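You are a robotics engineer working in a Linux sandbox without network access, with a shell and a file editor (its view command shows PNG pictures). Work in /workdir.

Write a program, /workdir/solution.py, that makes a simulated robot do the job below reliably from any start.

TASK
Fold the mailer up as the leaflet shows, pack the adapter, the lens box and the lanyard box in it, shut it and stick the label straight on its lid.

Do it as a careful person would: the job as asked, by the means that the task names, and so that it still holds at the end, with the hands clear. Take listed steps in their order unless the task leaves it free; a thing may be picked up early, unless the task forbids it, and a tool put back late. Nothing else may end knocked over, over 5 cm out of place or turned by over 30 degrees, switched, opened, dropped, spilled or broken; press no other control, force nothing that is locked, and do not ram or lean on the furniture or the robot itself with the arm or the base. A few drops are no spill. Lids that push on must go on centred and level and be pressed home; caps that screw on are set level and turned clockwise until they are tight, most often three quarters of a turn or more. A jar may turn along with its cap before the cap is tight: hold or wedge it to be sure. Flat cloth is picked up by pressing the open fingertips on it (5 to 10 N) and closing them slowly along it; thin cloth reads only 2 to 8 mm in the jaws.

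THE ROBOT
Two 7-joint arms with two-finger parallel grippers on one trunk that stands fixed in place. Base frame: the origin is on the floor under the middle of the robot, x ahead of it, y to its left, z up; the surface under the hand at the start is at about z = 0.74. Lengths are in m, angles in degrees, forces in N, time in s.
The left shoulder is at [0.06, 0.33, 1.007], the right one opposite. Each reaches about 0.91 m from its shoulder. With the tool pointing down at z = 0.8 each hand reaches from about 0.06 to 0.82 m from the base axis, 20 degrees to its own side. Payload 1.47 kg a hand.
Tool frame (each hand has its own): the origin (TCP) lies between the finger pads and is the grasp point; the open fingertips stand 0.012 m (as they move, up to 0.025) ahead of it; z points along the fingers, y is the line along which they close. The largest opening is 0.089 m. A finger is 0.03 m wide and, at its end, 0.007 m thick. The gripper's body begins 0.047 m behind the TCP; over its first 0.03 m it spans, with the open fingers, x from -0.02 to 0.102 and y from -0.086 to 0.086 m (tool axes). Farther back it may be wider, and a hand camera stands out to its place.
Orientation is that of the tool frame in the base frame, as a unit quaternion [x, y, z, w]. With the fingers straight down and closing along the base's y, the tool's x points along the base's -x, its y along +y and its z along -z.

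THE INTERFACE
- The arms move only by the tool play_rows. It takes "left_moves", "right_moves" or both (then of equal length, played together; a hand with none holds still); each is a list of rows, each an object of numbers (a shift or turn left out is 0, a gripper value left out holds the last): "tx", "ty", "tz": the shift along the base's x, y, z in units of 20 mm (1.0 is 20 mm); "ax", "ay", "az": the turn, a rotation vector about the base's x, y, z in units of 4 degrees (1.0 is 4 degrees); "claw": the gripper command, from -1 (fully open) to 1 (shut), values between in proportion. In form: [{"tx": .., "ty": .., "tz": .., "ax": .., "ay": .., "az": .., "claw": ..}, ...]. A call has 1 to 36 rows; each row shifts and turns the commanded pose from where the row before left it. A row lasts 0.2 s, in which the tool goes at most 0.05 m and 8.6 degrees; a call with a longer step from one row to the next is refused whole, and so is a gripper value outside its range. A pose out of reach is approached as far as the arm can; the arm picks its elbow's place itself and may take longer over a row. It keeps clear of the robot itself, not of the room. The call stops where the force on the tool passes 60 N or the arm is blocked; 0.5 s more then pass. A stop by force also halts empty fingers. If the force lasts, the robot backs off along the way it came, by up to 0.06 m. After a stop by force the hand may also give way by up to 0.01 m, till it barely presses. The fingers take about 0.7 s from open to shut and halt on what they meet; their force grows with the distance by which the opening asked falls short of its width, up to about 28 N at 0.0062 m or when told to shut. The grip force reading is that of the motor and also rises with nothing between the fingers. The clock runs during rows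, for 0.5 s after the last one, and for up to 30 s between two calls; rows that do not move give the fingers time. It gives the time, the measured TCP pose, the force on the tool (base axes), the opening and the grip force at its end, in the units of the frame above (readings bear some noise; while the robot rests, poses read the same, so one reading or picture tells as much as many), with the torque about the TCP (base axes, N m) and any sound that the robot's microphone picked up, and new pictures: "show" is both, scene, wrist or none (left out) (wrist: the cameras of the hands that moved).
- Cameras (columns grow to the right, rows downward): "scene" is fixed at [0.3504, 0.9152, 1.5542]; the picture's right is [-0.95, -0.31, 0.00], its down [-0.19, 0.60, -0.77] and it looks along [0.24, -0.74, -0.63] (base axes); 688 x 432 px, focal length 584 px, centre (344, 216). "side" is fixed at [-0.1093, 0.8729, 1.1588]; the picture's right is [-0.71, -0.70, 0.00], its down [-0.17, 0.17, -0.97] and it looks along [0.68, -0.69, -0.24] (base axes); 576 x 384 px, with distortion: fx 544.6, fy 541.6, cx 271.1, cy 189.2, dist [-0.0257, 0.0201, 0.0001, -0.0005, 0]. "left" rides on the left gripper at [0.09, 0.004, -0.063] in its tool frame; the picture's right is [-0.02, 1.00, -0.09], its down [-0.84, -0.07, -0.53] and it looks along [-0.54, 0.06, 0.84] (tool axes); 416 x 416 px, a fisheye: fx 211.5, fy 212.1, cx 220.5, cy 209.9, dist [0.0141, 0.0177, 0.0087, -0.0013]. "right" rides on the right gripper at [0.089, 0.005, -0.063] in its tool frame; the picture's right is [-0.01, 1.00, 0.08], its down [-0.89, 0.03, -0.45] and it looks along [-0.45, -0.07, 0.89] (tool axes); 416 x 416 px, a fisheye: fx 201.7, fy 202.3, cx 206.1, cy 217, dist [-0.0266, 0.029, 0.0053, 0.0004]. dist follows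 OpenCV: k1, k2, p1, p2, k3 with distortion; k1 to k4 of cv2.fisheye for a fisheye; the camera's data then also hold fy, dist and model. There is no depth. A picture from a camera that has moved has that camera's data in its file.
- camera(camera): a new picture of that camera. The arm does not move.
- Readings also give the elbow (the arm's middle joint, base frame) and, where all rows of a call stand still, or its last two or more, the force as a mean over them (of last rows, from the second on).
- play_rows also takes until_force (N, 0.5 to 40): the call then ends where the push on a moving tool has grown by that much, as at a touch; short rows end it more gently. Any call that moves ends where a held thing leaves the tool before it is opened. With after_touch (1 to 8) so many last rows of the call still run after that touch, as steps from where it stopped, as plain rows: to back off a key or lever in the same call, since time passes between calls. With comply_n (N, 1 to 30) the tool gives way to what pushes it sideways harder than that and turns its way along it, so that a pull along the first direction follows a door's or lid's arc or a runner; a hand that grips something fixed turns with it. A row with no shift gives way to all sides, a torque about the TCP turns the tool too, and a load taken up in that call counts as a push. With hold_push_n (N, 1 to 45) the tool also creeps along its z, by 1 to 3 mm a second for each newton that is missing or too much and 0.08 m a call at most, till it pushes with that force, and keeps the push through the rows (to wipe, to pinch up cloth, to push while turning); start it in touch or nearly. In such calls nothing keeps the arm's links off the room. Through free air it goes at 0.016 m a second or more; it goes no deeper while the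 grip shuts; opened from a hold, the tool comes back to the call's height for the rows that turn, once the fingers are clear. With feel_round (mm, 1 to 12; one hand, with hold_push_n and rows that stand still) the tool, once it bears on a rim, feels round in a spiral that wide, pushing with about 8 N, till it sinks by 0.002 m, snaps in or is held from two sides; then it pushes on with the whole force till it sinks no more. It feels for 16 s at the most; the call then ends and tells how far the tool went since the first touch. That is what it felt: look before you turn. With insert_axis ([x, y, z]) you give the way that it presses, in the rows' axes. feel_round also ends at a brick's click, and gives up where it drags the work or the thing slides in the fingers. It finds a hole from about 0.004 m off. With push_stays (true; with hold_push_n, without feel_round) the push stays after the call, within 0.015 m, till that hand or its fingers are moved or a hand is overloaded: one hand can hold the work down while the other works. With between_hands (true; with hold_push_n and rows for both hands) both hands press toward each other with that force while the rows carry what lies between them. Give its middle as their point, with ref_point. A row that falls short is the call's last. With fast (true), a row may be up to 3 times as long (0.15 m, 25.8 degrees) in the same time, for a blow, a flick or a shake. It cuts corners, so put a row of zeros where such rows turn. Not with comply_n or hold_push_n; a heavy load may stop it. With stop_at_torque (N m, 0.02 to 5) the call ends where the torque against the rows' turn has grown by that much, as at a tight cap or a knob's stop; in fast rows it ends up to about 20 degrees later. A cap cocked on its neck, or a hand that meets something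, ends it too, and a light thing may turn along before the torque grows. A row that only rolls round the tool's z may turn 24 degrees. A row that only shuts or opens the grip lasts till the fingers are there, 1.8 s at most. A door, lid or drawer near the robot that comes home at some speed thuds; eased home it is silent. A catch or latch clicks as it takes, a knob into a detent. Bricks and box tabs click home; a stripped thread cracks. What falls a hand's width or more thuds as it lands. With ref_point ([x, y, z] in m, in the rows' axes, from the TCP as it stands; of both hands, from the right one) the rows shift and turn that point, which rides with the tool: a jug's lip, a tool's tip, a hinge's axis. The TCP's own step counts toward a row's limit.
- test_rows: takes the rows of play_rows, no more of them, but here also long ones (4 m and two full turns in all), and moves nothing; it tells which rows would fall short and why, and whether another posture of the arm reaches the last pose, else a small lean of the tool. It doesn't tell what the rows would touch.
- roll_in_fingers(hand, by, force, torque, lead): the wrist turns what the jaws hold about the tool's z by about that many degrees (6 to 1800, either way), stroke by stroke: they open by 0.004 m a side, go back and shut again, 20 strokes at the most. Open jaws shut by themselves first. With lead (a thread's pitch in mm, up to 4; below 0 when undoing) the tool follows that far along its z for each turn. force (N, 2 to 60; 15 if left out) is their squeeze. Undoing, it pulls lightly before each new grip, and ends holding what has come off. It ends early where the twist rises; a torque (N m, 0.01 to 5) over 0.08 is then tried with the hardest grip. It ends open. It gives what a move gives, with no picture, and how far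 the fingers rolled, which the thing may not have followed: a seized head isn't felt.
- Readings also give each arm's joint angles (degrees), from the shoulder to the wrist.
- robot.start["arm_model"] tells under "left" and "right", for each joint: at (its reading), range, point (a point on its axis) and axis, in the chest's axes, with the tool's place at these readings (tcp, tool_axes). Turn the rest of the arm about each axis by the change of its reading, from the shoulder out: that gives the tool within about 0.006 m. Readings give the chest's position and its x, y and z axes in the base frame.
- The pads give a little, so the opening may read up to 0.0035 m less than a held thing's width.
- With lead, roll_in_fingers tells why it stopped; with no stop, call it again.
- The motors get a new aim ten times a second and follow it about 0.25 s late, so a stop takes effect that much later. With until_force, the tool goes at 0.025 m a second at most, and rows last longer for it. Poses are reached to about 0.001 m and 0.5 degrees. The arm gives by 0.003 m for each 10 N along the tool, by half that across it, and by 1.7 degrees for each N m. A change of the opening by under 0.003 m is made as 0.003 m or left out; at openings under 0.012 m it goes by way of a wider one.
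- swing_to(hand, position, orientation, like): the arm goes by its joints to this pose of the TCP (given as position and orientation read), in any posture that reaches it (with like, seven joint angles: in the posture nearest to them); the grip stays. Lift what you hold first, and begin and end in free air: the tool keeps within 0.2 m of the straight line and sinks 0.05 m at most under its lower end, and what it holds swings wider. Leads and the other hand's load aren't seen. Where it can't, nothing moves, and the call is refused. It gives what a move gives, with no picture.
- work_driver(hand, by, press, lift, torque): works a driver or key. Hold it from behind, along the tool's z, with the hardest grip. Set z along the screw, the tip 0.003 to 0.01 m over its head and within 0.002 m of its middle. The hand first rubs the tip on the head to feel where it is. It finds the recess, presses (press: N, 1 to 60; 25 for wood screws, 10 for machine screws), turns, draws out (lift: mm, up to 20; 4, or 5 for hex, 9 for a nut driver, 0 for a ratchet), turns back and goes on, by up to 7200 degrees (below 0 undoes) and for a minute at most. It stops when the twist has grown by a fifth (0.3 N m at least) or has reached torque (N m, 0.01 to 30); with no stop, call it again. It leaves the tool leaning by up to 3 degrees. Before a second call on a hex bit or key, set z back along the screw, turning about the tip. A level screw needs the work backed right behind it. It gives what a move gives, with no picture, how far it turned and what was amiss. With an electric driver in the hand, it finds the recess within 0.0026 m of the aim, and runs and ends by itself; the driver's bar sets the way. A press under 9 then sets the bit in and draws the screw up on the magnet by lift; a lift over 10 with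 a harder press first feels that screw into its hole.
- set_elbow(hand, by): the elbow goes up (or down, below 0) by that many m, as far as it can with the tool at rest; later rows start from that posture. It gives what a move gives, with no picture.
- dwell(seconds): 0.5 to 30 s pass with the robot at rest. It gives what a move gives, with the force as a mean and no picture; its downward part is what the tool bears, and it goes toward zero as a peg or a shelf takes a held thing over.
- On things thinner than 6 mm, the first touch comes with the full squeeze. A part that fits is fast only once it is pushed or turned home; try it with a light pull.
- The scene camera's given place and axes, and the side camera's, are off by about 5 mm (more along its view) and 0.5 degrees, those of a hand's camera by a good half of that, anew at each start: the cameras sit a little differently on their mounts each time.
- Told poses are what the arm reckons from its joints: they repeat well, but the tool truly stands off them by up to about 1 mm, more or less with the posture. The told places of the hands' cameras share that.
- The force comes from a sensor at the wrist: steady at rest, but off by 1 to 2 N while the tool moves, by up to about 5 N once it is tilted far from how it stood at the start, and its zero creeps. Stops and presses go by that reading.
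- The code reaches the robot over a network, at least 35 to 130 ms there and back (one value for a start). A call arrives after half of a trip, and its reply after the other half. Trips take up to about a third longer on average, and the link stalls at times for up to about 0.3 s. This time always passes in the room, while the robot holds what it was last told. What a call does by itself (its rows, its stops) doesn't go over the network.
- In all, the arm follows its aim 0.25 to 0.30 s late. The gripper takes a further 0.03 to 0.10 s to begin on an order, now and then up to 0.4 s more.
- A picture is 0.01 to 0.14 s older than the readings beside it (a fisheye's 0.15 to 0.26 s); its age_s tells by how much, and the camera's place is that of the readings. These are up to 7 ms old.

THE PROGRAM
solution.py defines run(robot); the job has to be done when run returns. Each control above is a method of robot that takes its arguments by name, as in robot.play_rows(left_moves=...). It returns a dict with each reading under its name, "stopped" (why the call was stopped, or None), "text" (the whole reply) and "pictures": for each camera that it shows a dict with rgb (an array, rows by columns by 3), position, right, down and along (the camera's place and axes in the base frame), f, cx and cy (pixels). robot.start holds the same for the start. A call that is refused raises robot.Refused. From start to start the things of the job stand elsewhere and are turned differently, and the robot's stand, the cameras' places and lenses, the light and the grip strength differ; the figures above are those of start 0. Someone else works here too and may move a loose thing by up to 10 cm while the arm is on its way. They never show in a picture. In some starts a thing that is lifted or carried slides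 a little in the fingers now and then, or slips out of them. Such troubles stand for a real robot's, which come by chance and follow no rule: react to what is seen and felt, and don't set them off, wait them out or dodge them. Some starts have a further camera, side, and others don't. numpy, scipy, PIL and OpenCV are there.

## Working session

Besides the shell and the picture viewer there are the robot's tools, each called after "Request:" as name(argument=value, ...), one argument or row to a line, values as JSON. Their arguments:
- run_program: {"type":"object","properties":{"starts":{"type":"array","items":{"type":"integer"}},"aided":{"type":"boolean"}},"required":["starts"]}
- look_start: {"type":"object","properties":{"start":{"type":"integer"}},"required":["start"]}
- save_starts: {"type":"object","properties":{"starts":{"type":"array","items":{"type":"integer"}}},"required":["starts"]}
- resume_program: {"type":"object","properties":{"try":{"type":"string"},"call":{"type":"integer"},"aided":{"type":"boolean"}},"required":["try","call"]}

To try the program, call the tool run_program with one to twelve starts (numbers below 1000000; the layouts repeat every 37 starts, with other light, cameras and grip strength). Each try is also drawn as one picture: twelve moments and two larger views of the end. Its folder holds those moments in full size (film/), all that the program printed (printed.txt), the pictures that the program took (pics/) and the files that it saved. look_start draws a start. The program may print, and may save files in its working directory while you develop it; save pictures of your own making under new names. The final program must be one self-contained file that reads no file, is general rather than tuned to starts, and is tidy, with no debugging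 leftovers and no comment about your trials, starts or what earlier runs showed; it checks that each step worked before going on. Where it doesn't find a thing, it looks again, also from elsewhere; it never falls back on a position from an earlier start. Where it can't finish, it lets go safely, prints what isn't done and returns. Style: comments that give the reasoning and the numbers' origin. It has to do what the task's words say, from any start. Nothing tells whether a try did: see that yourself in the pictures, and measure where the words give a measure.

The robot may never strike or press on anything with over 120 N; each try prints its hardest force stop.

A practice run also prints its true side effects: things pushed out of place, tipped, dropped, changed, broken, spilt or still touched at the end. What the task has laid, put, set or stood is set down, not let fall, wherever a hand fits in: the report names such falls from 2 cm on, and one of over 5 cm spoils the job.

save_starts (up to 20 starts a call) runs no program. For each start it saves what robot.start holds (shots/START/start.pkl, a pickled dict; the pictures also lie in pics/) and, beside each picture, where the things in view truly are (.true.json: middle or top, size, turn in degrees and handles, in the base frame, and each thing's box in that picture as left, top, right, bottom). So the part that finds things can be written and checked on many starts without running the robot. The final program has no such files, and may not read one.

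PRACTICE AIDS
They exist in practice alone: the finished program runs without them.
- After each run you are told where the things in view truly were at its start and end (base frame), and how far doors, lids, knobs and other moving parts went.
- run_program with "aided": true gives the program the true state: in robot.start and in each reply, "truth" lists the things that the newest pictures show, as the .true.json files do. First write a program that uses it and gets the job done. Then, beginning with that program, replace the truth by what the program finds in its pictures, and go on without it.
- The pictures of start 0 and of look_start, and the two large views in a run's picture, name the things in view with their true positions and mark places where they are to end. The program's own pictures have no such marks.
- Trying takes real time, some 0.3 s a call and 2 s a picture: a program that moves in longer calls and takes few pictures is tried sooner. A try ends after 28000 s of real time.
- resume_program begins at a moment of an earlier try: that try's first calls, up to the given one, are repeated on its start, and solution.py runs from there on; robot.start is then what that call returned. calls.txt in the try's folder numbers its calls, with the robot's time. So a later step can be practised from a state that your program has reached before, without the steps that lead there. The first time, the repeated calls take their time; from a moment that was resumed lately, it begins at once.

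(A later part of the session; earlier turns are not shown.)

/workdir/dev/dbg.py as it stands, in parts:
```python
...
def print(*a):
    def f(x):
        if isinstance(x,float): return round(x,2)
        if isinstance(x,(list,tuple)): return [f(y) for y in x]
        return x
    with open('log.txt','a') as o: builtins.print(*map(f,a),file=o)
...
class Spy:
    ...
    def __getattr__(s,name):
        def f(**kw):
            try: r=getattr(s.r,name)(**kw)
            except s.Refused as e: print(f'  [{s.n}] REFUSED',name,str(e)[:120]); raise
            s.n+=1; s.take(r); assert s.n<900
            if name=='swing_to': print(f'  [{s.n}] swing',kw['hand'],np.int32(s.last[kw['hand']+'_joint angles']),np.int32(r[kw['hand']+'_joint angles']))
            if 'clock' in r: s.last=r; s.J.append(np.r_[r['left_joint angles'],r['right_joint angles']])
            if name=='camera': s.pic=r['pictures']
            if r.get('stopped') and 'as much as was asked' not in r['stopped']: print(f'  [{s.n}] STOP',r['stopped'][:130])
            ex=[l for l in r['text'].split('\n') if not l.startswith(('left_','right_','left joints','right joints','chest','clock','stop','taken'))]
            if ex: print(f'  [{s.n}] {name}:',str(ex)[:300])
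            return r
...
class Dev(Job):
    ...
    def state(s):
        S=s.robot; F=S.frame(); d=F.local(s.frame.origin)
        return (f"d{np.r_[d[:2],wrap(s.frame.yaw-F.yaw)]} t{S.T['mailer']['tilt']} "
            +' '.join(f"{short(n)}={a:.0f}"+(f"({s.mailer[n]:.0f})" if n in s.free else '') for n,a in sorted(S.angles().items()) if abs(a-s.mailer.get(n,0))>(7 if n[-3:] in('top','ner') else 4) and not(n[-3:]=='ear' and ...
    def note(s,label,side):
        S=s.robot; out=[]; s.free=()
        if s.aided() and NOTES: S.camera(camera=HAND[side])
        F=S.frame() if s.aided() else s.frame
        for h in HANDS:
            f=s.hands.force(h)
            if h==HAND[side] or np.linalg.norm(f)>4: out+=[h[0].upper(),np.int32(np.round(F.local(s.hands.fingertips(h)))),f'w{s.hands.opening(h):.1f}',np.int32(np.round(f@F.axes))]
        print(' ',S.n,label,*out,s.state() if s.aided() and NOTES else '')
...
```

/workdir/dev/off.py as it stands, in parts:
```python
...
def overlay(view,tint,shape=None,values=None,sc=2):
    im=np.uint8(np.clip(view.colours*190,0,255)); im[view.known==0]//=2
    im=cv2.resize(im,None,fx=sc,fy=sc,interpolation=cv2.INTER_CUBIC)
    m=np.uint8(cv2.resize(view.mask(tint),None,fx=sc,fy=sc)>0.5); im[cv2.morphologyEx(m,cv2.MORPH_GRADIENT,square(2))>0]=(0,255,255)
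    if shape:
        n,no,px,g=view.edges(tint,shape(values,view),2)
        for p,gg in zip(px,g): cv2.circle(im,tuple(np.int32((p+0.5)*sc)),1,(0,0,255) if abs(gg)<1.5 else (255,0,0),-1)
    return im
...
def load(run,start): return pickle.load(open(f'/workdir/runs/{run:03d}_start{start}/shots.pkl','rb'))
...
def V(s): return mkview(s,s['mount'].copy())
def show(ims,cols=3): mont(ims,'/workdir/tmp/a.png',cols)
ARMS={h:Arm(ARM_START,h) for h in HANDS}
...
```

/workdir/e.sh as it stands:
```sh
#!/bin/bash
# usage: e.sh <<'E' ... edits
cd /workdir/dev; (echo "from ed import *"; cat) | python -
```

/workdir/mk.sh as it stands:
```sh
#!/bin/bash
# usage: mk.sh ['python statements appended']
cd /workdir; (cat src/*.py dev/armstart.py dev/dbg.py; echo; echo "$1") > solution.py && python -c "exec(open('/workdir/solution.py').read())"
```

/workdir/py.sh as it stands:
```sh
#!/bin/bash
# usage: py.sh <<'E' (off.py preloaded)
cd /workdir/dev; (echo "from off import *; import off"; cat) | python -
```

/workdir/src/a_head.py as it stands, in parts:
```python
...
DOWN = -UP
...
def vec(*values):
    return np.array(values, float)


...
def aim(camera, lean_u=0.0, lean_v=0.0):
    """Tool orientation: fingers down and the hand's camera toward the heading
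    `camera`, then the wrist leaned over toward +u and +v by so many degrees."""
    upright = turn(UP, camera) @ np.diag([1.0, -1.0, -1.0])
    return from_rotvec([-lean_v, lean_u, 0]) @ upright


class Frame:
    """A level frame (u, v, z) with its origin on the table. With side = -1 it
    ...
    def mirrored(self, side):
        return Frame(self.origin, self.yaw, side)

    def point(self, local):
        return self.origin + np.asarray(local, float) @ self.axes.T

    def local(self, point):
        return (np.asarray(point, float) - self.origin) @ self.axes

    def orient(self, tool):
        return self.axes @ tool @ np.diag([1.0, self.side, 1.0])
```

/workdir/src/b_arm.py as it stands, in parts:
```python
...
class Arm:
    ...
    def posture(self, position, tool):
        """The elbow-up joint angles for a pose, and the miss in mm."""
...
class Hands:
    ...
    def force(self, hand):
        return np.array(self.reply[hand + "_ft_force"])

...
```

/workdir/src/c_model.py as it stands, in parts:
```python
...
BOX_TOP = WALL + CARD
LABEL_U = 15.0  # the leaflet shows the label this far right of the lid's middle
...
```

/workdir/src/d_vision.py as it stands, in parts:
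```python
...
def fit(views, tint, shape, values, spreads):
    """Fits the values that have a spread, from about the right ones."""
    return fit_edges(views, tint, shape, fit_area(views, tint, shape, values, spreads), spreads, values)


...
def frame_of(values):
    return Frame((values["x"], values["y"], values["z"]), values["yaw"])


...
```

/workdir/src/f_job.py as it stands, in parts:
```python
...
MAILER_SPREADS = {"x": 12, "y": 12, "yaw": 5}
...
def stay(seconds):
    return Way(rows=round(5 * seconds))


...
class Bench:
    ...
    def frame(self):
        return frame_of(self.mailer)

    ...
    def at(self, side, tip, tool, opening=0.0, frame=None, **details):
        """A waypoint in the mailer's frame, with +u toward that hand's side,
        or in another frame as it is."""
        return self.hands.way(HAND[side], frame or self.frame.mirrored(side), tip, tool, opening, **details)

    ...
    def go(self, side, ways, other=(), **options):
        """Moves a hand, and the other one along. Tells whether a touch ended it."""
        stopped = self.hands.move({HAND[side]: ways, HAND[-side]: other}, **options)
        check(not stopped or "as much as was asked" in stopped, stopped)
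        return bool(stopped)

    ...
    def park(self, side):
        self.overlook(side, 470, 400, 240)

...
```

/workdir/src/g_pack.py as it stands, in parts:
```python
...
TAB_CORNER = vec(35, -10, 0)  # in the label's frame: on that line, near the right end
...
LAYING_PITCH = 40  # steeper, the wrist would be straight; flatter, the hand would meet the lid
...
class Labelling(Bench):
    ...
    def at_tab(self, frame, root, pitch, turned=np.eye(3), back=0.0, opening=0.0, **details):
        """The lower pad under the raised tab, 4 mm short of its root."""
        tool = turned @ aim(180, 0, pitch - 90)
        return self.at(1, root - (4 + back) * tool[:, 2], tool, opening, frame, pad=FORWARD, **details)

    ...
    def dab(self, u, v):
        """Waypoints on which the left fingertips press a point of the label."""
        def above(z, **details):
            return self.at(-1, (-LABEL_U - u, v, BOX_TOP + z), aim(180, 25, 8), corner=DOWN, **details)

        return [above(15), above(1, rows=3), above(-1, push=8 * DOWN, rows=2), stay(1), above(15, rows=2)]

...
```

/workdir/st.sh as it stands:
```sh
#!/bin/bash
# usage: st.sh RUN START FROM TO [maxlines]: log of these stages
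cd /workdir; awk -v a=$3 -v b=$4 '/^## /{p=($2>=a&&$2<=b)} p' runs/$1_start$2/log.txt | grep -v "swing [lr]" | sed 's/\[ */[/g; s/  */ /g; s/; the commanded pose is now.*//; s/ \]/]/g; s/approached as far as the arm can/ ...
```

Request:
resume_program(
  try="089_start42",
  call=467,
  aided=true,
)

```text
start 42: the program ran to its end; ended at 883 s after 10 calls; force stops 0; side effects: none; picture: runs/092_start42/film.png
truly, at the start (base frame, m): mailer middle [0.529, 0.039, 0.733], turned -74.0 degrees; adapter middle [0.61, 0.472, 0.75], turned 124.0 degrees; mailer inside top [0.533, 0.04, 0.734], turned -74.0 degrees; lens box middle [0.58, 0.397, 0.746], turned 5.0 degrees; lanyard box middle [0.527, 0.328, 0.745], turned 60.0 degrees; label middle [0.576, -0.276, 0.807], turned -71.0 degrees; mailer right front ear middle [0.487, -0.087, 0.733], turned to -0.0 degrees (shut 90.0, open 0.0); mailer front wall middle [0.456, 0.019, 0.733], turned to 0.0 degrees (shut 90.0, open 0.0); mailer right outer wall middle [0.561, -0.079, 0.733], turned to -0.0 degrees (shut 90.0, open 0.0); mailer right wall top middle [0.57, -0.111, 0.733], turned to -0.0 degrees (shut 90.0, open 0.0); mailer right inner wall middle [0.579, -0.141, 0.733], turned to -0.0 degrees (shut 90.0, open 0.0); mailer right back ear middle [0.629, -0.047, 0.733], turned to 0.0 degrees (shut 90.0, open 0.0); mailer back wall middle [0.602, 0.059, 0.733], turned to -0.0 degrees (shut 90.0, open 0.0); mailer left front ear middle [0.428, 0.125, 0.733], turned to -0.0 degrees (shut 90.0, open 0.0); label feeder middle [0.626, -0.259, 0.769], turned -71.0 degrees; mailer left outer wall middle [0.496, 0.157, 0.733], turned to -0.0 degrees (shut 90.0, open 0.0)
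truly, at the end (base frame, m): mailer middle [0.479, 0.094, 0.733], turned -86.0 degrees; label middle [0.482, 0.079, 0.792], turned -86.0 degrees; mailer right wall top middle [0.485, 0.004, 0.791], turned to 94.0 degrees (shut 90.0, open 0.0); mailer lid middle [0.479, 0.094, 0.789], turned to 90.5 degrees (shut 90.0, open 0.0); mailer right inner wall middle [0.485, 0.008, 0.762], turned to 85.2 degrees (shut 90.0, open 0.0); mailer tuck flap middle [0.435, 0.091, 0.763], turned to 89.1 degrees (shut 90.0, open 0.0); mailer front wall middle [0.432, 0.091, 0.762], turned to 89.2 degrees (shut 90.0, open 0.0); mailer right outer wall middle [0.485, 0.001, 0.762], turned to 89.5 degrees (shut 90.0, open 0.0); mailer left wall top middle [0.473, 0.184, 0.791], turned to 94.4 degrees (shut 90.0, open 0.0); mailer back wall middle [0.525, 0.097, 0.762], turned to 91.1 degrees (shut 90.0, open 0.0); mailer left lid wing middle [0.475, 0.175, 0.769], turned to 92.6 degrees (shut 90.0, open 0.0); mailer left inner wall middle [0.473, 0.18, 0.762], turned to 84.9 degrees (shut 90.0, open 0.0); mailer left outer wall middle [0.473, 0.187, 0.762], turned to 89.5 degrees (shut 90.0, open 0.0); mailer left front ear middle [0.446, 0.182, 0.761], turned to 89.4 degrees (shut 90.0, open 0.0); picking tray middle [0.582, 0.411, 0.737], turned 139.0 degrees; label feeder middle [0.626, -0.259, 0.769], turned -71.0 degrees
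truly, parts that move: mailer right front ear turns from 90 (shut) to 0 (open) degrees: -0 at the start, -0 to -0 on the way, -0 at the end; mailer front wall turns from 90 (shut) to 0 (open) degrees: 0 at the start, 0 to 89.2 on the way, 89.2 at the end; mailer right outer wall turns from 90 (shut) to 0 (open) degrees: -0 at the start, -0 to 89.5 on the way, 89.5 at the end; mailer right wall top turns from 90 (shut) to 0 (open) degrees: -0 at the start, -0 to 94 on the way, 94 at the end; mailer right inner wall turns from 90 (shut) to 0 (open) degrees: -0 at the start, -0 to 85.2 on the way, 85.2 at the end; mailer right back ear turns from 90 (shut) to 0 (open) degrees: 0 at the start, 0 to 0 on the way, 0 at the end; mailer back wall turns from 90 (shut) to 0 (open) degrees: -0 at the start, -0 to 91.3 on the way, 91.1 at the end; mailer left front ear turns from 90 (shut) to 0 (open) degrees: -0 at the start, -0 to 89.4 on the way, 89.4 at the end
```

```bash
cd /workdir && grep -v "^right_\|^chest\|^left_" runs/092_start42/log.txt | cut -c1-170
```

```text
  473 open L [-76  56 136] w0.0 [0 0 0] d[1.  0.7 0.3] t0  lab[15  3 66]y1t3
[-0.8  0.9  0.9]
  475 b4 L [-76  62 136] w0.0 [0 0 0] d[0.5 6.7 0.3] t0  lab[14  3 69]y0t3
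[-0.7  1.1  1.3]
  477 b8 L [-78  63 136] w0.0 [0 0 0] d[-0.4  8.8  1.3] t0  lab[15  3 70]y0t2
[-0.6  1.1  1.1]
  479 b15 L [-78  63 136] w0.0 [0 0 0] d[-0.4  8.8  1.3] t0  lab[15  3 69]y0t2
[-0.6  1.   1. ]
  481 b25 L [-78  63 136] w0.0 [0 0 0] d[-0.4  8.8  1.3] t0  lab[15  2 61]y0t2
DONE 882.8 16.3
```

```bash
cd /workdir && cat > dev/xl.py <<'E'
FIRST=17;LOAD="/workdir/runs/089_start42/state16.pkl";PATCH=lambda J:None
def EXTRA(J):
    J.stage=15
    def jaws(slope, lift=0.0, **details):
        return J.at_tab(J.frame, vec(LABEL_U+35,-10,BOX_TOP+lift), LAYING_PITCH, **details)
    J.hands.command['right']=jaws(0,push=3*DOWN)
    m=pickle.load(open("/workdir/runs/089_start42/state15.pkl",'rb'))['mailer']
    J.hands.command['left']=J.at(-1, (75, 55, 135), aim(165, 25, 3),0,frame_of(m).mirrored(-1))
    *down,up=J.dab(-18,12)
    J.go(-1,down); J.note('tacked',-1)
    J.go(1, [jaws(0, 1, opening=12, rows=2), jaws(0, 1, back=35, opening=12, rows=4), jaws(0, 40, back=80, opening=12)]); print(J.hands.force('right')@J.frame.axes); J.note('back',-1)
    J.go(-1,[up]); J.note('up',-1)
    J.park(1); J.note('park',-1)
E
./mk.sh "$(cat dev/xl.py)"; ./py.sh <<'E'
d=state(89,42,16); F=frame_of(d['mailer']); print(F.origin,F.yaw,[F.local(w[0]) for w in d['command'].values()])
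for s in [s for s in load(89,42) if s['stage']>=15][1:4]: print(s['n'],s['T']['mailer']['centre'],s['T']['mailer']['yaw'],s['reply']['right_ft_force'])
E
```

```text
[487.8  95.  731.9] -84.67220257592378 [array([  0.2,   9.3, 104.8]), array([ 50. , -89.6, 175.4])]
457 [0.488, 0.096, 0.733] -85.0 [0.6, 0.3, 1.2]
465 [0.488, 0.096, 0.733] -85.0 [0.8, 0.6, 1.1]
481 [0.474, 0.082, 0.733] -91.0 [1.0, 0.7, 1.1]
```

Request:
resume_program(
  try="089_start42",
  call=467,
  aided=true,
)

```text
start 42: the program ran to its end; ended at 890 s after 9 calls; force stops 0; side effects: none; picture: runs/093_start42/film.png
truly, at the start (base frame, m): mailer middle [0.529, 0.039, 0.733], turned -74.0 degrees; adapter middle [0.61, 0.472, 0.75], turned 124.0 degrees; mailer inside top [0.533, 0.04, 0.734], turned -74.0 degrees; lens box middle [0.58, 0.397, 0.746], turned 5.0 degrees; lanyard box middle [0.527, 0.328, 0.745], turned 60.0 degrees; label middle [0.576, -0.276, 0.807], turned -71.0 degrees; mailer right front ear middle [0.487, -0.087, 0.733], turned to -0.0 degrees (shut 90.0, open 0.0); mailer front wall middle [0.456, 0.019, 0.733], turned to 0.0 degrees (shut 90.0, open 0.0); mailer right outer wall middle [0.561, -0.079, 0.733], turned to -0.0 degrees (shut 90.0, open 0.0); mailer right wall top middle [0.57, -0.111, 0.733], turned to -0.0 degrees (shut 90.0, open 0.0); mailer right inner wall middle [0.579, -0.141, 0.733], turned to -0.0 degrees (shut 90.0, open 0.0); mailer right back ear middle [0.629, -0.047, 0.733], turned to 0.0 degrees (shut 90.0, open 0.0); mailer back wall middle [0.602, 0.059, 0.733], turned to -0.0 degrees (shut 90.0, open 0.0); mailer left front ear middle [0.428, 0.125, 0.733], turned to -0.0 degrees (shut 90.0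, open 0.0); label feeder middle [0.626, -0.259, 0.769], turned -71.0 degrees; mailer left outer wall middle [0.496, 0.157, 0.733], turned to -0.0 degrees (shut 90.0, open 0.0)
truly, at the end (base frame, m): mailer middle [0.485, 0.094, 0.733], turned -85.0 degrees; label middle [0.484, 0.076, 0.79], turned -90.0 degrees; mailer lid middle [0.485, 0.094, 0.789], turned to 91.5 degrees (shut 90.0, open 0.0); mailer back wall middle [0.531, 0.097, 0.762], turned to 91.3 degrees (shut 90.0, open 0.0); mailer tuck flap middle [0.441, 0.09, 0.761], turned to 88.0 degrees (shut 90.0, open 0.0); mailer front wall middle [0.438, 0.09, 0.762], turned to 89.1 degrees (shut 90.0, open 0.0); mailer left wall top middle [0.478, 0.184, 0.791], turned to 94.4 degrees (shut 90.0, open 0.0); mailer right wall top middle [0.492, 0.004, 0.791], turned to 94.0 degrees (shut 90.0, open 0.0); mailer right lid wing middle [0.493, 0.013, 0.768], turned to 92.8 degrees (shut 90.0, open 0.0); mailer left inner wall middle [0.478, 0.18, 0.762], turned to 84.9 degrees (shut 90.0, open 0.0); mailer right inner wall middle [0.492, 0.007, 0.762], turned to 85.2 degrees (shut 90.0, open 0.0); mailer left outer wall middle [0.478, 0.187, 0.762], turned to 89.5 degrees (shut 90.0, open 0.0); mailer right outer wall middle [0.492, 0.0, 0.762], turned to 89.5 degrees (shut 90.0, open 0.0); label feeder middle [0.626, -0.259, 0.769], turned -71.0 degrees; picking tray middle [0.582, 0.411, 0.737], turned 139.0 degrees; mailer leaflet middle [0.9, 0.099, 0.864], turned -90.0 degrees
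truly, parts that move: mailer right front ear turns from 90 (shut) to 0 (open) degrees: -0 at the start, -0 to -0 on the way, -0 at the end; mailer front wall turns from 90 (shut) to 0 (open) degrees: 0 at the start, 0 to 89.1 on the way, 89.1 at the end; mailer right outer wall turns from 90 (shut) to 0 (open) degrees: -0 at the start, -0 to 89.5 on the way, 89.5 at the end; mailer right wall top turns from 90 (shut) to 0 (open) degrees: -0 at the start, -0 to 94 on the way, 94 at the end; mailer right inner wall turns from 90 (shut) to 0 (open) degrees: -0 at the start, -0 to 85.2 on the way, 85.2 at the end; mailer right back ear turns from 90 (shut) to 0 (open) degrees: 0 at the start, 0 to 0 on the way, 0 at the end; mailer back wall turns from 90 (shut) to 0 (open) degrees: -0 at the start, -0 to 91.3 on the way, 91.3 at the end; mailer left front ear turns from 90 (shut) to 0 (open) degrees: -0 at the start, -0 to 89.4 on the way, 89.4 at the end
```

```bash
cd /workdir && cut -c1-170 runs/093_start42/log.txt
```

```text
  473 tacked L [11  6 67] w0.0 [1 0 6] R [ 52 -13  63] w0.4 [-1  1  4] d[1.  0.7 0.3] t0  lab[15  3 65]y0t3
[-0.4  0.9  1. ]
  475 back L [10  8 67] w0.0 [ 1 -1  6] d[-0.8  2.8  0.3] t0  lab[17 -2 62]y-5t6
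  477 up L [ 9  9 83] w0.0 [1 0 0] d[-0.8  2.8  0.3] t0  lab[18 -3 59]y-5t3
  [479] swing right [ 27 -38 -39 152 -33  32  13] [-10 -30   0 154  12  27 -20]
  480 park L [ 9  9 84] w0.0 [0 0 0] d[-0.8  2.8  0.3] t0  lab[18 -3 59]y-5t3
DONE 889.5 22.64
```

```bash
cd /workdir && ./e.sh <<'E'
sub('g','''        *down, up = self.dab(-18, 12)
''','''        *down, up = self.dab(5, 12)
''','''        self.go(1, [jaws(0, 1, opening=12, rows=2), jaws(0, 1, back=35, opening=12, rows=4), jaws(0, 40, back=80, opening=12)])
''','''        # The glue holds the lower pad too. It gets time to take on the lid, and the pad slides off slowly.
        self.go(1, [jaws(0, 1, opening=12, rows=2), stay(2.4), jaws(0, 1, back=14, opening=12, rows=14),
                    jaws(0, 1, back=35, opening=12, rows=4), jaws(0, 40, back=80, opening=12)]); self.note('off', -1)
''','above(-1, push=8 * DOWN, rows=2)','above(-1, push=10 * DOWN, rows=2)')
E
sed -i 's/J.dab(-18,12)/J.dab(5,12)/; s/rows=2), jaws(0, 1, back=35/rows=2), stay(2.4), jaws(0, 1, back=14, opening=12, rows=14), jaws(0, 1, back=35/' dev/xl.py; ./mk.sh "$(cat dev/xl.py)"
grep -h "^pitch" runs/08*/log.txt | sort | uniq -c; ./py.sh <<'E'
P=pickle.load(open('/workdir/tmp/poses.pkl','rb')); A=ARMS['right']
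for s in sorted(P,key=lambda s:np.hypot(P[s][2]['label']['centre'][0]-.06,P[s][2]['label']['centre'][1]+.33))[:9]:
    t=P[s][2]['label']; F=Frame(1000*np.array(t['centre']),t['yaw']); out=[]
    for pitch in range(25,76,10):
        tool=F.orient(aim(180,0,pitch-90)); tip=F.point(TAB_CORNER); p=tip-28*tool[:,2]; q=p-70*tool[:,2]; q[2]=max(q[2]-15,890)
        a,b=A.posture(p,tool),A.posture(q,tool)
        out.append(f"{pitch}:J4 {a[0][3]:.0f}/{b[0][3]:.0f} J2 {b[0][1]:.0f} J6 {a[0][5]:.0f}/{b[0][5]:.0f}")
    print(s,np.int32(F.origin[:2]),int(F.yaw),' | '.join(out))
E
```

```text
      2 pitch 25
      6 pitch 35
      4 pitch 45
4 [ 506 -403] -69 25:J4 151/160 J2 -11 J6 55/57 | 35:J4 149/158 J2 -14 J6 41/44 | 45:J4 147/155 J2 -15 J6 29/34 | 55:J4 145/152 J2 -14 J6 21/30 | 65:J4 145/148 J2 -11 J6 19/27 | 75:J4 141/141 J2 -6 J6 25/35
31 [ 527 -247] -69 25:J4 156/168 J2 -22 J6 47/37 | 35:J4 150/161 J2 -20 J6 29/22 | 45:J4 144/156 J2 -17 J6 14/10 | 55:J4 144/159 J2 -16 J6 5/4 | 65:J4 148/152 J2 -13 J6 9/18 | 75:J4 141/142 J2 -7 J6 22/32
13 [ 544 -302] -108 25:J4 157/169 J2 -23 J6 49/40 | 35:J4 152/163 J2 -22 J6 32/25 | 45:J4 147/159 J2 -19 J6 17/13 | 55:J4 145/158 J2 -17 J6 7/10 | 65:J4 148/154 J2 -13 J6 9/18 | 75:J4 143/144 J2 -8 J6 21/30
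16 [ 535 -432] -92 25:J4 154/166 J2 -19 J6 47/37 | 35:J4 148/159 J2 -18 J6 30/21 | 45:J4 142/154 J2 -14 J6 14/9 | 55:J4 141/156 J2 -13 J6 5/4 | 65:J4 145/151 J2 -10 J6 8/16 | 75:J4 139/140 J2 -4 J6 21/30
19 [ 554 -367] -126 25:J4 153/163 J2 -14 J6 51/51 | 35:J4 150/160 J2 -17 J6 36/37 | 45:J4 147/156 J2 -16 J6 24/27 | 55:J4 146/154 J2 -14 J6 17/22 | 65:J4 145/149 J2 -12 J6 17/26 | 75:J4 140/140 J2 -7 J6 26/35
23 [ 489 -579] -69 25:J4 129/133 J2 12 J6 62/69 | 35:J4 130/133 J2 8 J6 52/59 | 45:J4 130/132 J2 5 J6 43/51 | 55:J4 129/131 J2 4 J6 37/44 | 65:J4 127/128 J2 5 J6 36/42 | 75:J4 125/124 J2 7 J6 34/43
7 [ 555 -272] -109 25:J4 154/165 J2 -18 J6 50/45 | 35:J4 150/161 J2 -18 J6 34/30 | 45:J4 145/157 J2 -16 J6 20/19 | 55:J4 144/155 J2 -14 J6 11/15 | 65:J4 145/150 J2 -11 J6 12/20 | 75:J4 140/141 J2 -5 J6 22/31
21 [ 561 -431] -101 25:J4 156/172 J2 16 J6 -75/-72 | 35:J4 158/171 J2 1 J6 -55/-48 | 45:J4 156/166 J2 -7 J6 -33/-25 | 55:J4 150/156 J2 -9 J6 -13/-3 | 65:J4 144/149 J2 -8 J6 6/15 | 75:J4 135/136 J2 -3 J6 23/31
15 [ 549 -177] -56 25:J4 147/159 J2 -11 J6 46/42 | 35:J4 142/153 J2 -11 J6 30/27 | 45:J4 138/149 J2 -9 J6 17/17 | 55:J4 138/148 J2 -7 J6 10/12 | 65:J4 138/143 J2 -4 J6 14/21 | 75:J4 132/132 J2 1 J6 26/34
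```

Request:
resume_program(
  try="089_start42",
  call=467,
  aided=true,
)

```text
start 42: the program ran to its end; ended at 895 s after 9 calls; force stops 0; side effects: the hand isn't clear of wo label; picture: runs/094_start42/film.png
truly, at the start (base frame, m): mailer middle [0.529, 0.039, 0.733], turned -74.0 degrees; adapter middle [0.61, 0.472, 0.75], turned 124.0 degrees; mailer inside top [0.533, 0.04, 0.734], turned -74.0 degrees; lens box middle [0.58, 0.397, 0.746], turned 5.0 degrees; lanyard box middle [0.527, 0.328, 0.745], turned 60.0 degrees; label middle [0.576, -0.276, 0.807], turned -71.0 degrees; mailer right front ear middle [0.487, -0.087, 0.733], turned to -0.0 degrees (shut 90.0, open 0.0); mailer front wall middle [0.456, 0.019, 0.733], turned to 0.0 degrees (shut 90.0, open 0.0); mailer right outer wall middle [0.561, -0.079, 0.733], turned to -0.0 degrees (shut 90.0, open 0.0); mailer right wall top middle [0.57, -0.111, 0.733], turned to -0.0 degrees (shut 90.0, open 0.0); mailer right inner wall middle [0.579, -0.141, 0.733], turned to -0.0 degrees (shut 90.0, open 0.0); mailer right back ear middle [0.629, -0.047, 0.733], turned to 0.0 degrees (shut 90.0, open 0.0); mailer back wall middle [0.602, 0.059, 0.733], turned to -0.0 degrees (shut 90.0, open 0.0); mailer left front ear middle [0.428, 0.125, 0.733], turned to -0.0 degrees (shut 90.0, open 0.0); label feeder middle [0.626, -0.259, 0.769], turned -71.0 degrees; mailer left outer wall middle [0.496, 0.157, 0.733], turned to -0.0 degrees (shut 90.0, open 0.0)
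truly, at the end (base frame, m): mailer middle [0.487, 0.096, 0.733], turned -85.0 degrees; label middle [0.49, 0.081, 0.791], turned -85.0 degrees; mailer lid middle [0.487, 0.096, 0.789], turned to 91.5 degrees (shut 90.0, open 0.0); mailer right wall top middle [0.496, 0.006, 0.791], turned to 94.0 degrees (shut 90.0, open 0.0); mailer back wall middle [0.533, 0.1, 0.762], turned to 91.3 degrees (shut 90.0, open 0.0); mailer right lid wing middle [0.496, 0.015, 0.768], turned to 92.8 degrees (shut 90.0, open 0.0); mailer tuck flap middle [0.443, 0.092, 0.761], turned to 88.1 degrees (shut 90.0, open 0.0); mailer front wall middle [0.44, 0.091, 0.762], turned to 89.1 degrees (shut 90.0, open 0.0); mailer right inner wall middle [0.495, 0.01, 0.762], turned to 85.2 degrees (shut 90.0, open 0.0); mailer right outer wall middle [0.496, 0.003, 0.762], turned to 89.5 degrees (shut 90.0, open 0.0); mailer left wall top middle [0.478, 0.186, 0.791], turned to 94.4 degrees (shut 90.0, open 0.0); mailer left inner wall middle [0.479, 0.182, 0.762], turned to 84.9 degrees (shut 90.0, open 0.0); mailer left outer wall middle [0.478, 0.189, 0.762], turned to 89.5 degrees (shut 90.0, open 0.0); label feeder middle [0.626, -0.259, 0.769], turned -71.0 degrees; picking tray middle [0.582, 0.411, 0.737], turned 139.0 degrees; mailer leaflet middle [0.9, 0.099, 0.864], turned -90.0 degrees
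truly, parts that move: mailer right front ear turns from 90 (shut) to 0 (open) degrees: -0 at the start, -0 to -0 on the way, -0 at the end; mailer front wall turns from 90 (shut) to 0 (open) degrees: 0 at the start, 0 to 89.1 on the way, 89.1 at the end; mailer right outer wall turns from 90 (shut) to 0 (open) degrees: -0 at the start, -0 to 89.5 on the way, 89.5 at the end; mailer right wall top turns from 90 (shut) to 0 (open) degrees: -0 at the start, -0 to 94 on the way, 94 at the end; mailer right inner wall turns from 90 (shut) to 0 (open) degrees: -0 at the start, -0 to 85.2 on the way, 85.2 at the end; mailer right back ear turns from 90 (shut) to 0 (open) degrees: 0 at the start, 0 to 0 on the way, 0 at the end; mailer back wall turns from 90 (shut) to 0 (open) degrees: -0 at the start, -0 to 91.4 on the way, 91.3 at the end; mailer left front ear turns from 90 (shut) to 0 (open) degrees: -0 at the start, -0 to 89.4 on the way, 89.4 at the end
```

```bash
cd /workdir && cut -c1-170 runs/094_start42/log.txt; ./st.sh 089 49 4 5 200 | grep -v "swing\|left the tool" | sed -E 's/ [LR]FE=-2[0-9]//g' | head -44 | cut -c1-170
```

```text
  473 tacked L [33  7 67] w0.0 [0 0 8] R [ 52 -13  63] w0.4 [-1  1  5] d[1.  0.7 0.3] t0  lab[15  3 65]y0t2
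[-0.5  0.9  1.4]
  475 back L [34  7 67] w0.0 [0 0 8] d[1.  0.7 0.3] t0  lab[15  2 60]y0t3
  477 up L [33  8 84] w0.0 [1 0 0] d[1.  0.7 0.3] t0  lab[15  2 60]y0t3
  [479] swing right [ 27 -38 -39 152 -34  32  12] [-10 -30   0 154  12  27 -21]
  480 park L [34  8 84] w0.0 [1 0 0] d[1.  0.7 0.3] t0  lab[15  2 60]y0t3
DONE 894.9 37.18
## 4 fold the back wall call 100 t=194
 [101] play_rows: ['head pan, tilt: [9.2, 50.6]']
 [102] play_rows: ['head pan, tilt: [9.2, 50.6]']
 [103] play_rows: ['head pan, tilt: [9.2, 50.6]']
 [104] play_rows: ['head pan, tilt: [9.2, 50.6]']
 [105] dwell: ['head pan, tilt: [9.2, 50.6]']
 106 loc l m0.88/289 mv [0 0 0] d[-0.2 -0.3 0.4] t0 F(84) B(-1) lid(2) 
 [107] play_rows: ['head pan, tilt: [9.2, 50.6]']
 [108] play_rows: ['head pan, tilt: [9.2, 50.6]']
 [109] play_rows: ['head pan, tilt: [9.2, 50.6]']
 110 under L [-64 230 17] w0.0 [0 1 -1] d[-6.1 1.3 0.4] t17 F=90 RBE=5 RO=12 
 [111] play_rows: ['head pan, tilt: [9.2, 50.6]']
 [112] play_rows: ['head pan, tilt: [9.2, 50.6]']
 [113] play_rows: ['head pan, tilt: [9.2, 50.6]']
 114 held L [-44 223 42] w0.0 [-1 2 -3] R [24 -15 6] w0.0 [0 2 29] d[-3.2 0. -0.6] t0 B=14 lid=10 
 [115] play_rows: ['head pan, tilt: [9.2, 50.6]']
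 116 up L [-52 47 170] w0.0 [-3 5 -1] R [25 -15 6] w0.0 [1 -4 30] d[-1.6 3.9 -2.6] t0 B=91 lid=6 
 [117] play_rows: ['head pan, tilt: [9.2, 50.6]']
 [118] play_rows: ['head pan, tilt: [9.2, 50.6]']
 [119] play_rows: ['head pan, tilt: [9.2, 50.6]']
 [120] play_rows: ['head pan, tilt: [9.2, 50.6]']
 [121] dwell: ['head pan, tilt: [9.2, 50.6]']
 122 loc r m0.71/215 mv [2 -5 3] d[0.1 -1.2 0.6] t0 B=46(45) lid=1(1) 
 [123] play_rows: ['head pan, tilt: [9.2, 50.6]']
 [124] play_rows: ['head pan, tilt: [9.2, 50.6]']
 [125] play_rows: ['head pan, tilt: [9.2, 50.6]']
 126 held L [-56 196 75] w0.0 [0 1 -1] R [174 -2 6] w67.6 [0 -5 33] d[0.1 -1.2 0.6] t0 
 [127] play_rows: ['head pan, tilt: [9.2, 50.6]']
 [128] play_rows: ['head pan, tilt: [9.2, 50.6]']
 129 pressed L [59 9 30] w0.0 [-1 6 18] R [174 -2 6] w67.6 [0 -5 33] d[0.1 -1.2 0.6] t0 B=153 F=75 RBE=-44 RW=-6 
 [130] play_rows: ['head pan, tilt: [9.2, 50.6]']
 [131] play_rows: ['head pan, tilt: [9.2, 50.6]']
 [132] play_rows: ['head pan, tilt: [9.2, 50.6]']
 [133] play_rows: ['head pan, tilt: [9.2, 50.6]']
 [134] play_rows: ['head pan, tilt: [9.2, 50.6]']
 [135] dwell: ['head pan, tilt: [9.2, 50.6]']
 [137] play_rows: ['head pan, tilt: [9.2, 50.6]']
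 [139] dwell: ['head pan, tilt: [9.2, 50.6]']
 [141] play_rows: ['head pan, tilt: [9.2, 50.6]']
 [143] dwell: ['head pan, tilt: [9.2, 50.6]']
 [145] play_rows: ['head pan, tilt: [9.2, 50.6]']
 [147] play_rows: ['head pan, tilt: [9.2, 50.6]']
 147 loc l m0.63/358 mv [-1 -9 0] d[-0.9 -10.6 0.5] t0 RW=-6 B(73) lid(14) 
TROUBLE Trouble('the back wall does not stay up')
```

```bash
cd /workdir && sed -i "s/'chest','clock','stop','taken'/'chest','clock','stop','taken','head pan'/" dev/dbg.py; sed -i '/head pan/d' runs/089_*/log.txt; ./st.sh 089 49 4 5 200 | grep -v "swing\|left the tool" | sed -E 's/ [LR]FE=-2[0-9]//g' | sed -n '11,42p' | grep -v fail | cut -c1-150; ./py.sh <<'E'
S=[s for s in load(89,49) if 130<s['n']<260]; print([(s['n'],s['hand'][0]) for s in S])
ims=[]
for s in [S[0]]+[s for s in S if s['n']>195][:2]:
    v=V(s); pr=s['prior']; f=fit([v],'card',mailer_shape,pr,{**MAILER_SPREADS,'back':8,'lid':8}); print(s['n'],f.match); ims.append(overlay(v,'card',mailer_shape,f.values,2)[60:560,170:670])
show(ims,3)
E
```

```text
 163 loc l m0.68/211 mv [0 11 0] d[-1.2 0.5 0.2] t0 RW=-6 F(72) B(86) lid(-0) 
 168 held L [-66 99 146] w0.0 [0 1 -1] R [174 0 5] w66.4 [-1 -5 30] d[-1.2 0.5 0.2] t0 RW=-6 
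 171 pressed L [57 7 26] w0.0 [1 5 13] R [174 0 5] w66.4 [0 -5 30] d[-1.2 0.5 0.2] t0 B=158 F=68 lid=-7 RBE=-63 RW=-6 
 193 loc l m0.68/606 mv [0 0 0] d[-1.1 0.2 0.2] t0 LBE=-29 RW=-6 B(83) lid(-0) 
## 5 fold the left side call 193 t=386
 197 loc l m0.65/203 mv [0 -1 0] d[-1.5 -1.1 0.6] t0 LBE=-29 LI=0(4) LO=0(-13) LT=-0(5) RW=-6 F(68) B(90) lid(2) 
 201 front ear L [-63 -73 27] w0.0 [0 0 -1] d[-9.5 -17.1 27.6] t0 B=86 F=74 LO=0 RBE=-29 RW=-6 
 205 back ear L [-93 -10 27] w0.0 [0 1 -1] d[-14.8 -12.3 23.6] t0 B=86 F=74 LBE=-29 LO=0 
 211 loc l m0.60/161 mv [14 6 -24] d[-4.5 -0.7 -0.7] t0 B=86(84) F=74(73) lid=-0(4) RBE=-29 RW=-6 
ears [6, -10]
TROUBLE Trouble('an ear does not stay in')
 227 loc l m0.67/216 mv [4 -5 0] d[-2.7 -0.7 -0.4] t0 LBE=-29 LI=0(2) LO=0(-2) LT=-0(2) RW=-6 F(70) B(83) lid(3) 
 234 loc r m0.67/119 mv [0 0 0] d[-2.4 -1. -0.3] t0 RBE=-29 RW=-6 
 237 pinch R [201 -1 1] w84.4 [1 0 4] d[-2.6 0. -0.3] t0 RBE=-29 RW=-6 
 247 loc r m0.76/301 mv [1 -1 0] d[-1. -0. -0.1] t0 RBE=-29 RW=-6 
 254 loc l m0.71/220 mv [0 0 0] d[-0.8 -0.3 -0.2] t0 LBE=-29 LI=0(1) LO=1(-0) LT=-0(1) RW=-6 F(70) B(84) lid(0) 
 [255] STOP stopped in row 11 (right hand): the force on the tool passed its limit at 65 N (the readings are from after the stop); the command
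TROUBLE Trouble('stopped in row 11 (right hand): the force on the tool passed its limit at 65 N (the readings are from after the stop)
 271 loc l m0.68/217 mv [0 -1 1] d[-1.1 -0.1 -0.] t0 LBE=-29 LI=0(1) LO=0(-0) LT=-0(1) RW=-6 F(84) B(83) lid(-0) 
 275 front ear L [-75 -24 27] w0.0 [0 1 -1] R [42 -47 26] w3.2 [0 0 6] d[-1.1 -0.1 -0.] t0 F=88 LBE=-29 LFE=149 
 279 back ear L [-74 38 27] w0.0 [-1 0 0] R [42 -47 26] w3.2 [2 -1 8] d[-2.3 -1. -0.] t0 B=74 F=88 LBE=155 
 285 loc l m0.85/181 mv [1 0 0] d[-0.6 0.2 0.3] t0 B=74(74) F=88(87) lid=-0(-1) RBE=-26 RW=-6 
ears [84, 88]
 288 under L [-194 -10 50] w0.0 [0 1 -1] d[-4.6 0.8 0.3] t17 B=79 RBE=-25 RO=11 
 290 90 L [-101 -9 93] w0.0 [-1 0 -1] R [42 -47 26] w2.9 [0 -1 7] d[0.5 1. 0.3] t0 B=79 LBE=89 LFE=89 LO=89 
 293 loc l m0.84/180 mv [-1 -1 0] d[-0.1 -0.1 0.5] t0 B=79(79) F=88(87) LI=1(-1) LT=1(2) lid=-0(-2) RBE=-26 LO(45) 
[(136, 'l'), (140, 'l'), (144, 'l'), (163, 'l'), (178, 'l'), (182, 'l'), (186, 'l'), (190, 'l'), (197, 'l'), (211, 'l'), (227, 'l'), (234, 'r'), (241, 'r'), (245, 'r'), (254, 'l')]
136 0.42857142857142855
197 0.48484848484848486
211 0.5189873417721519
```

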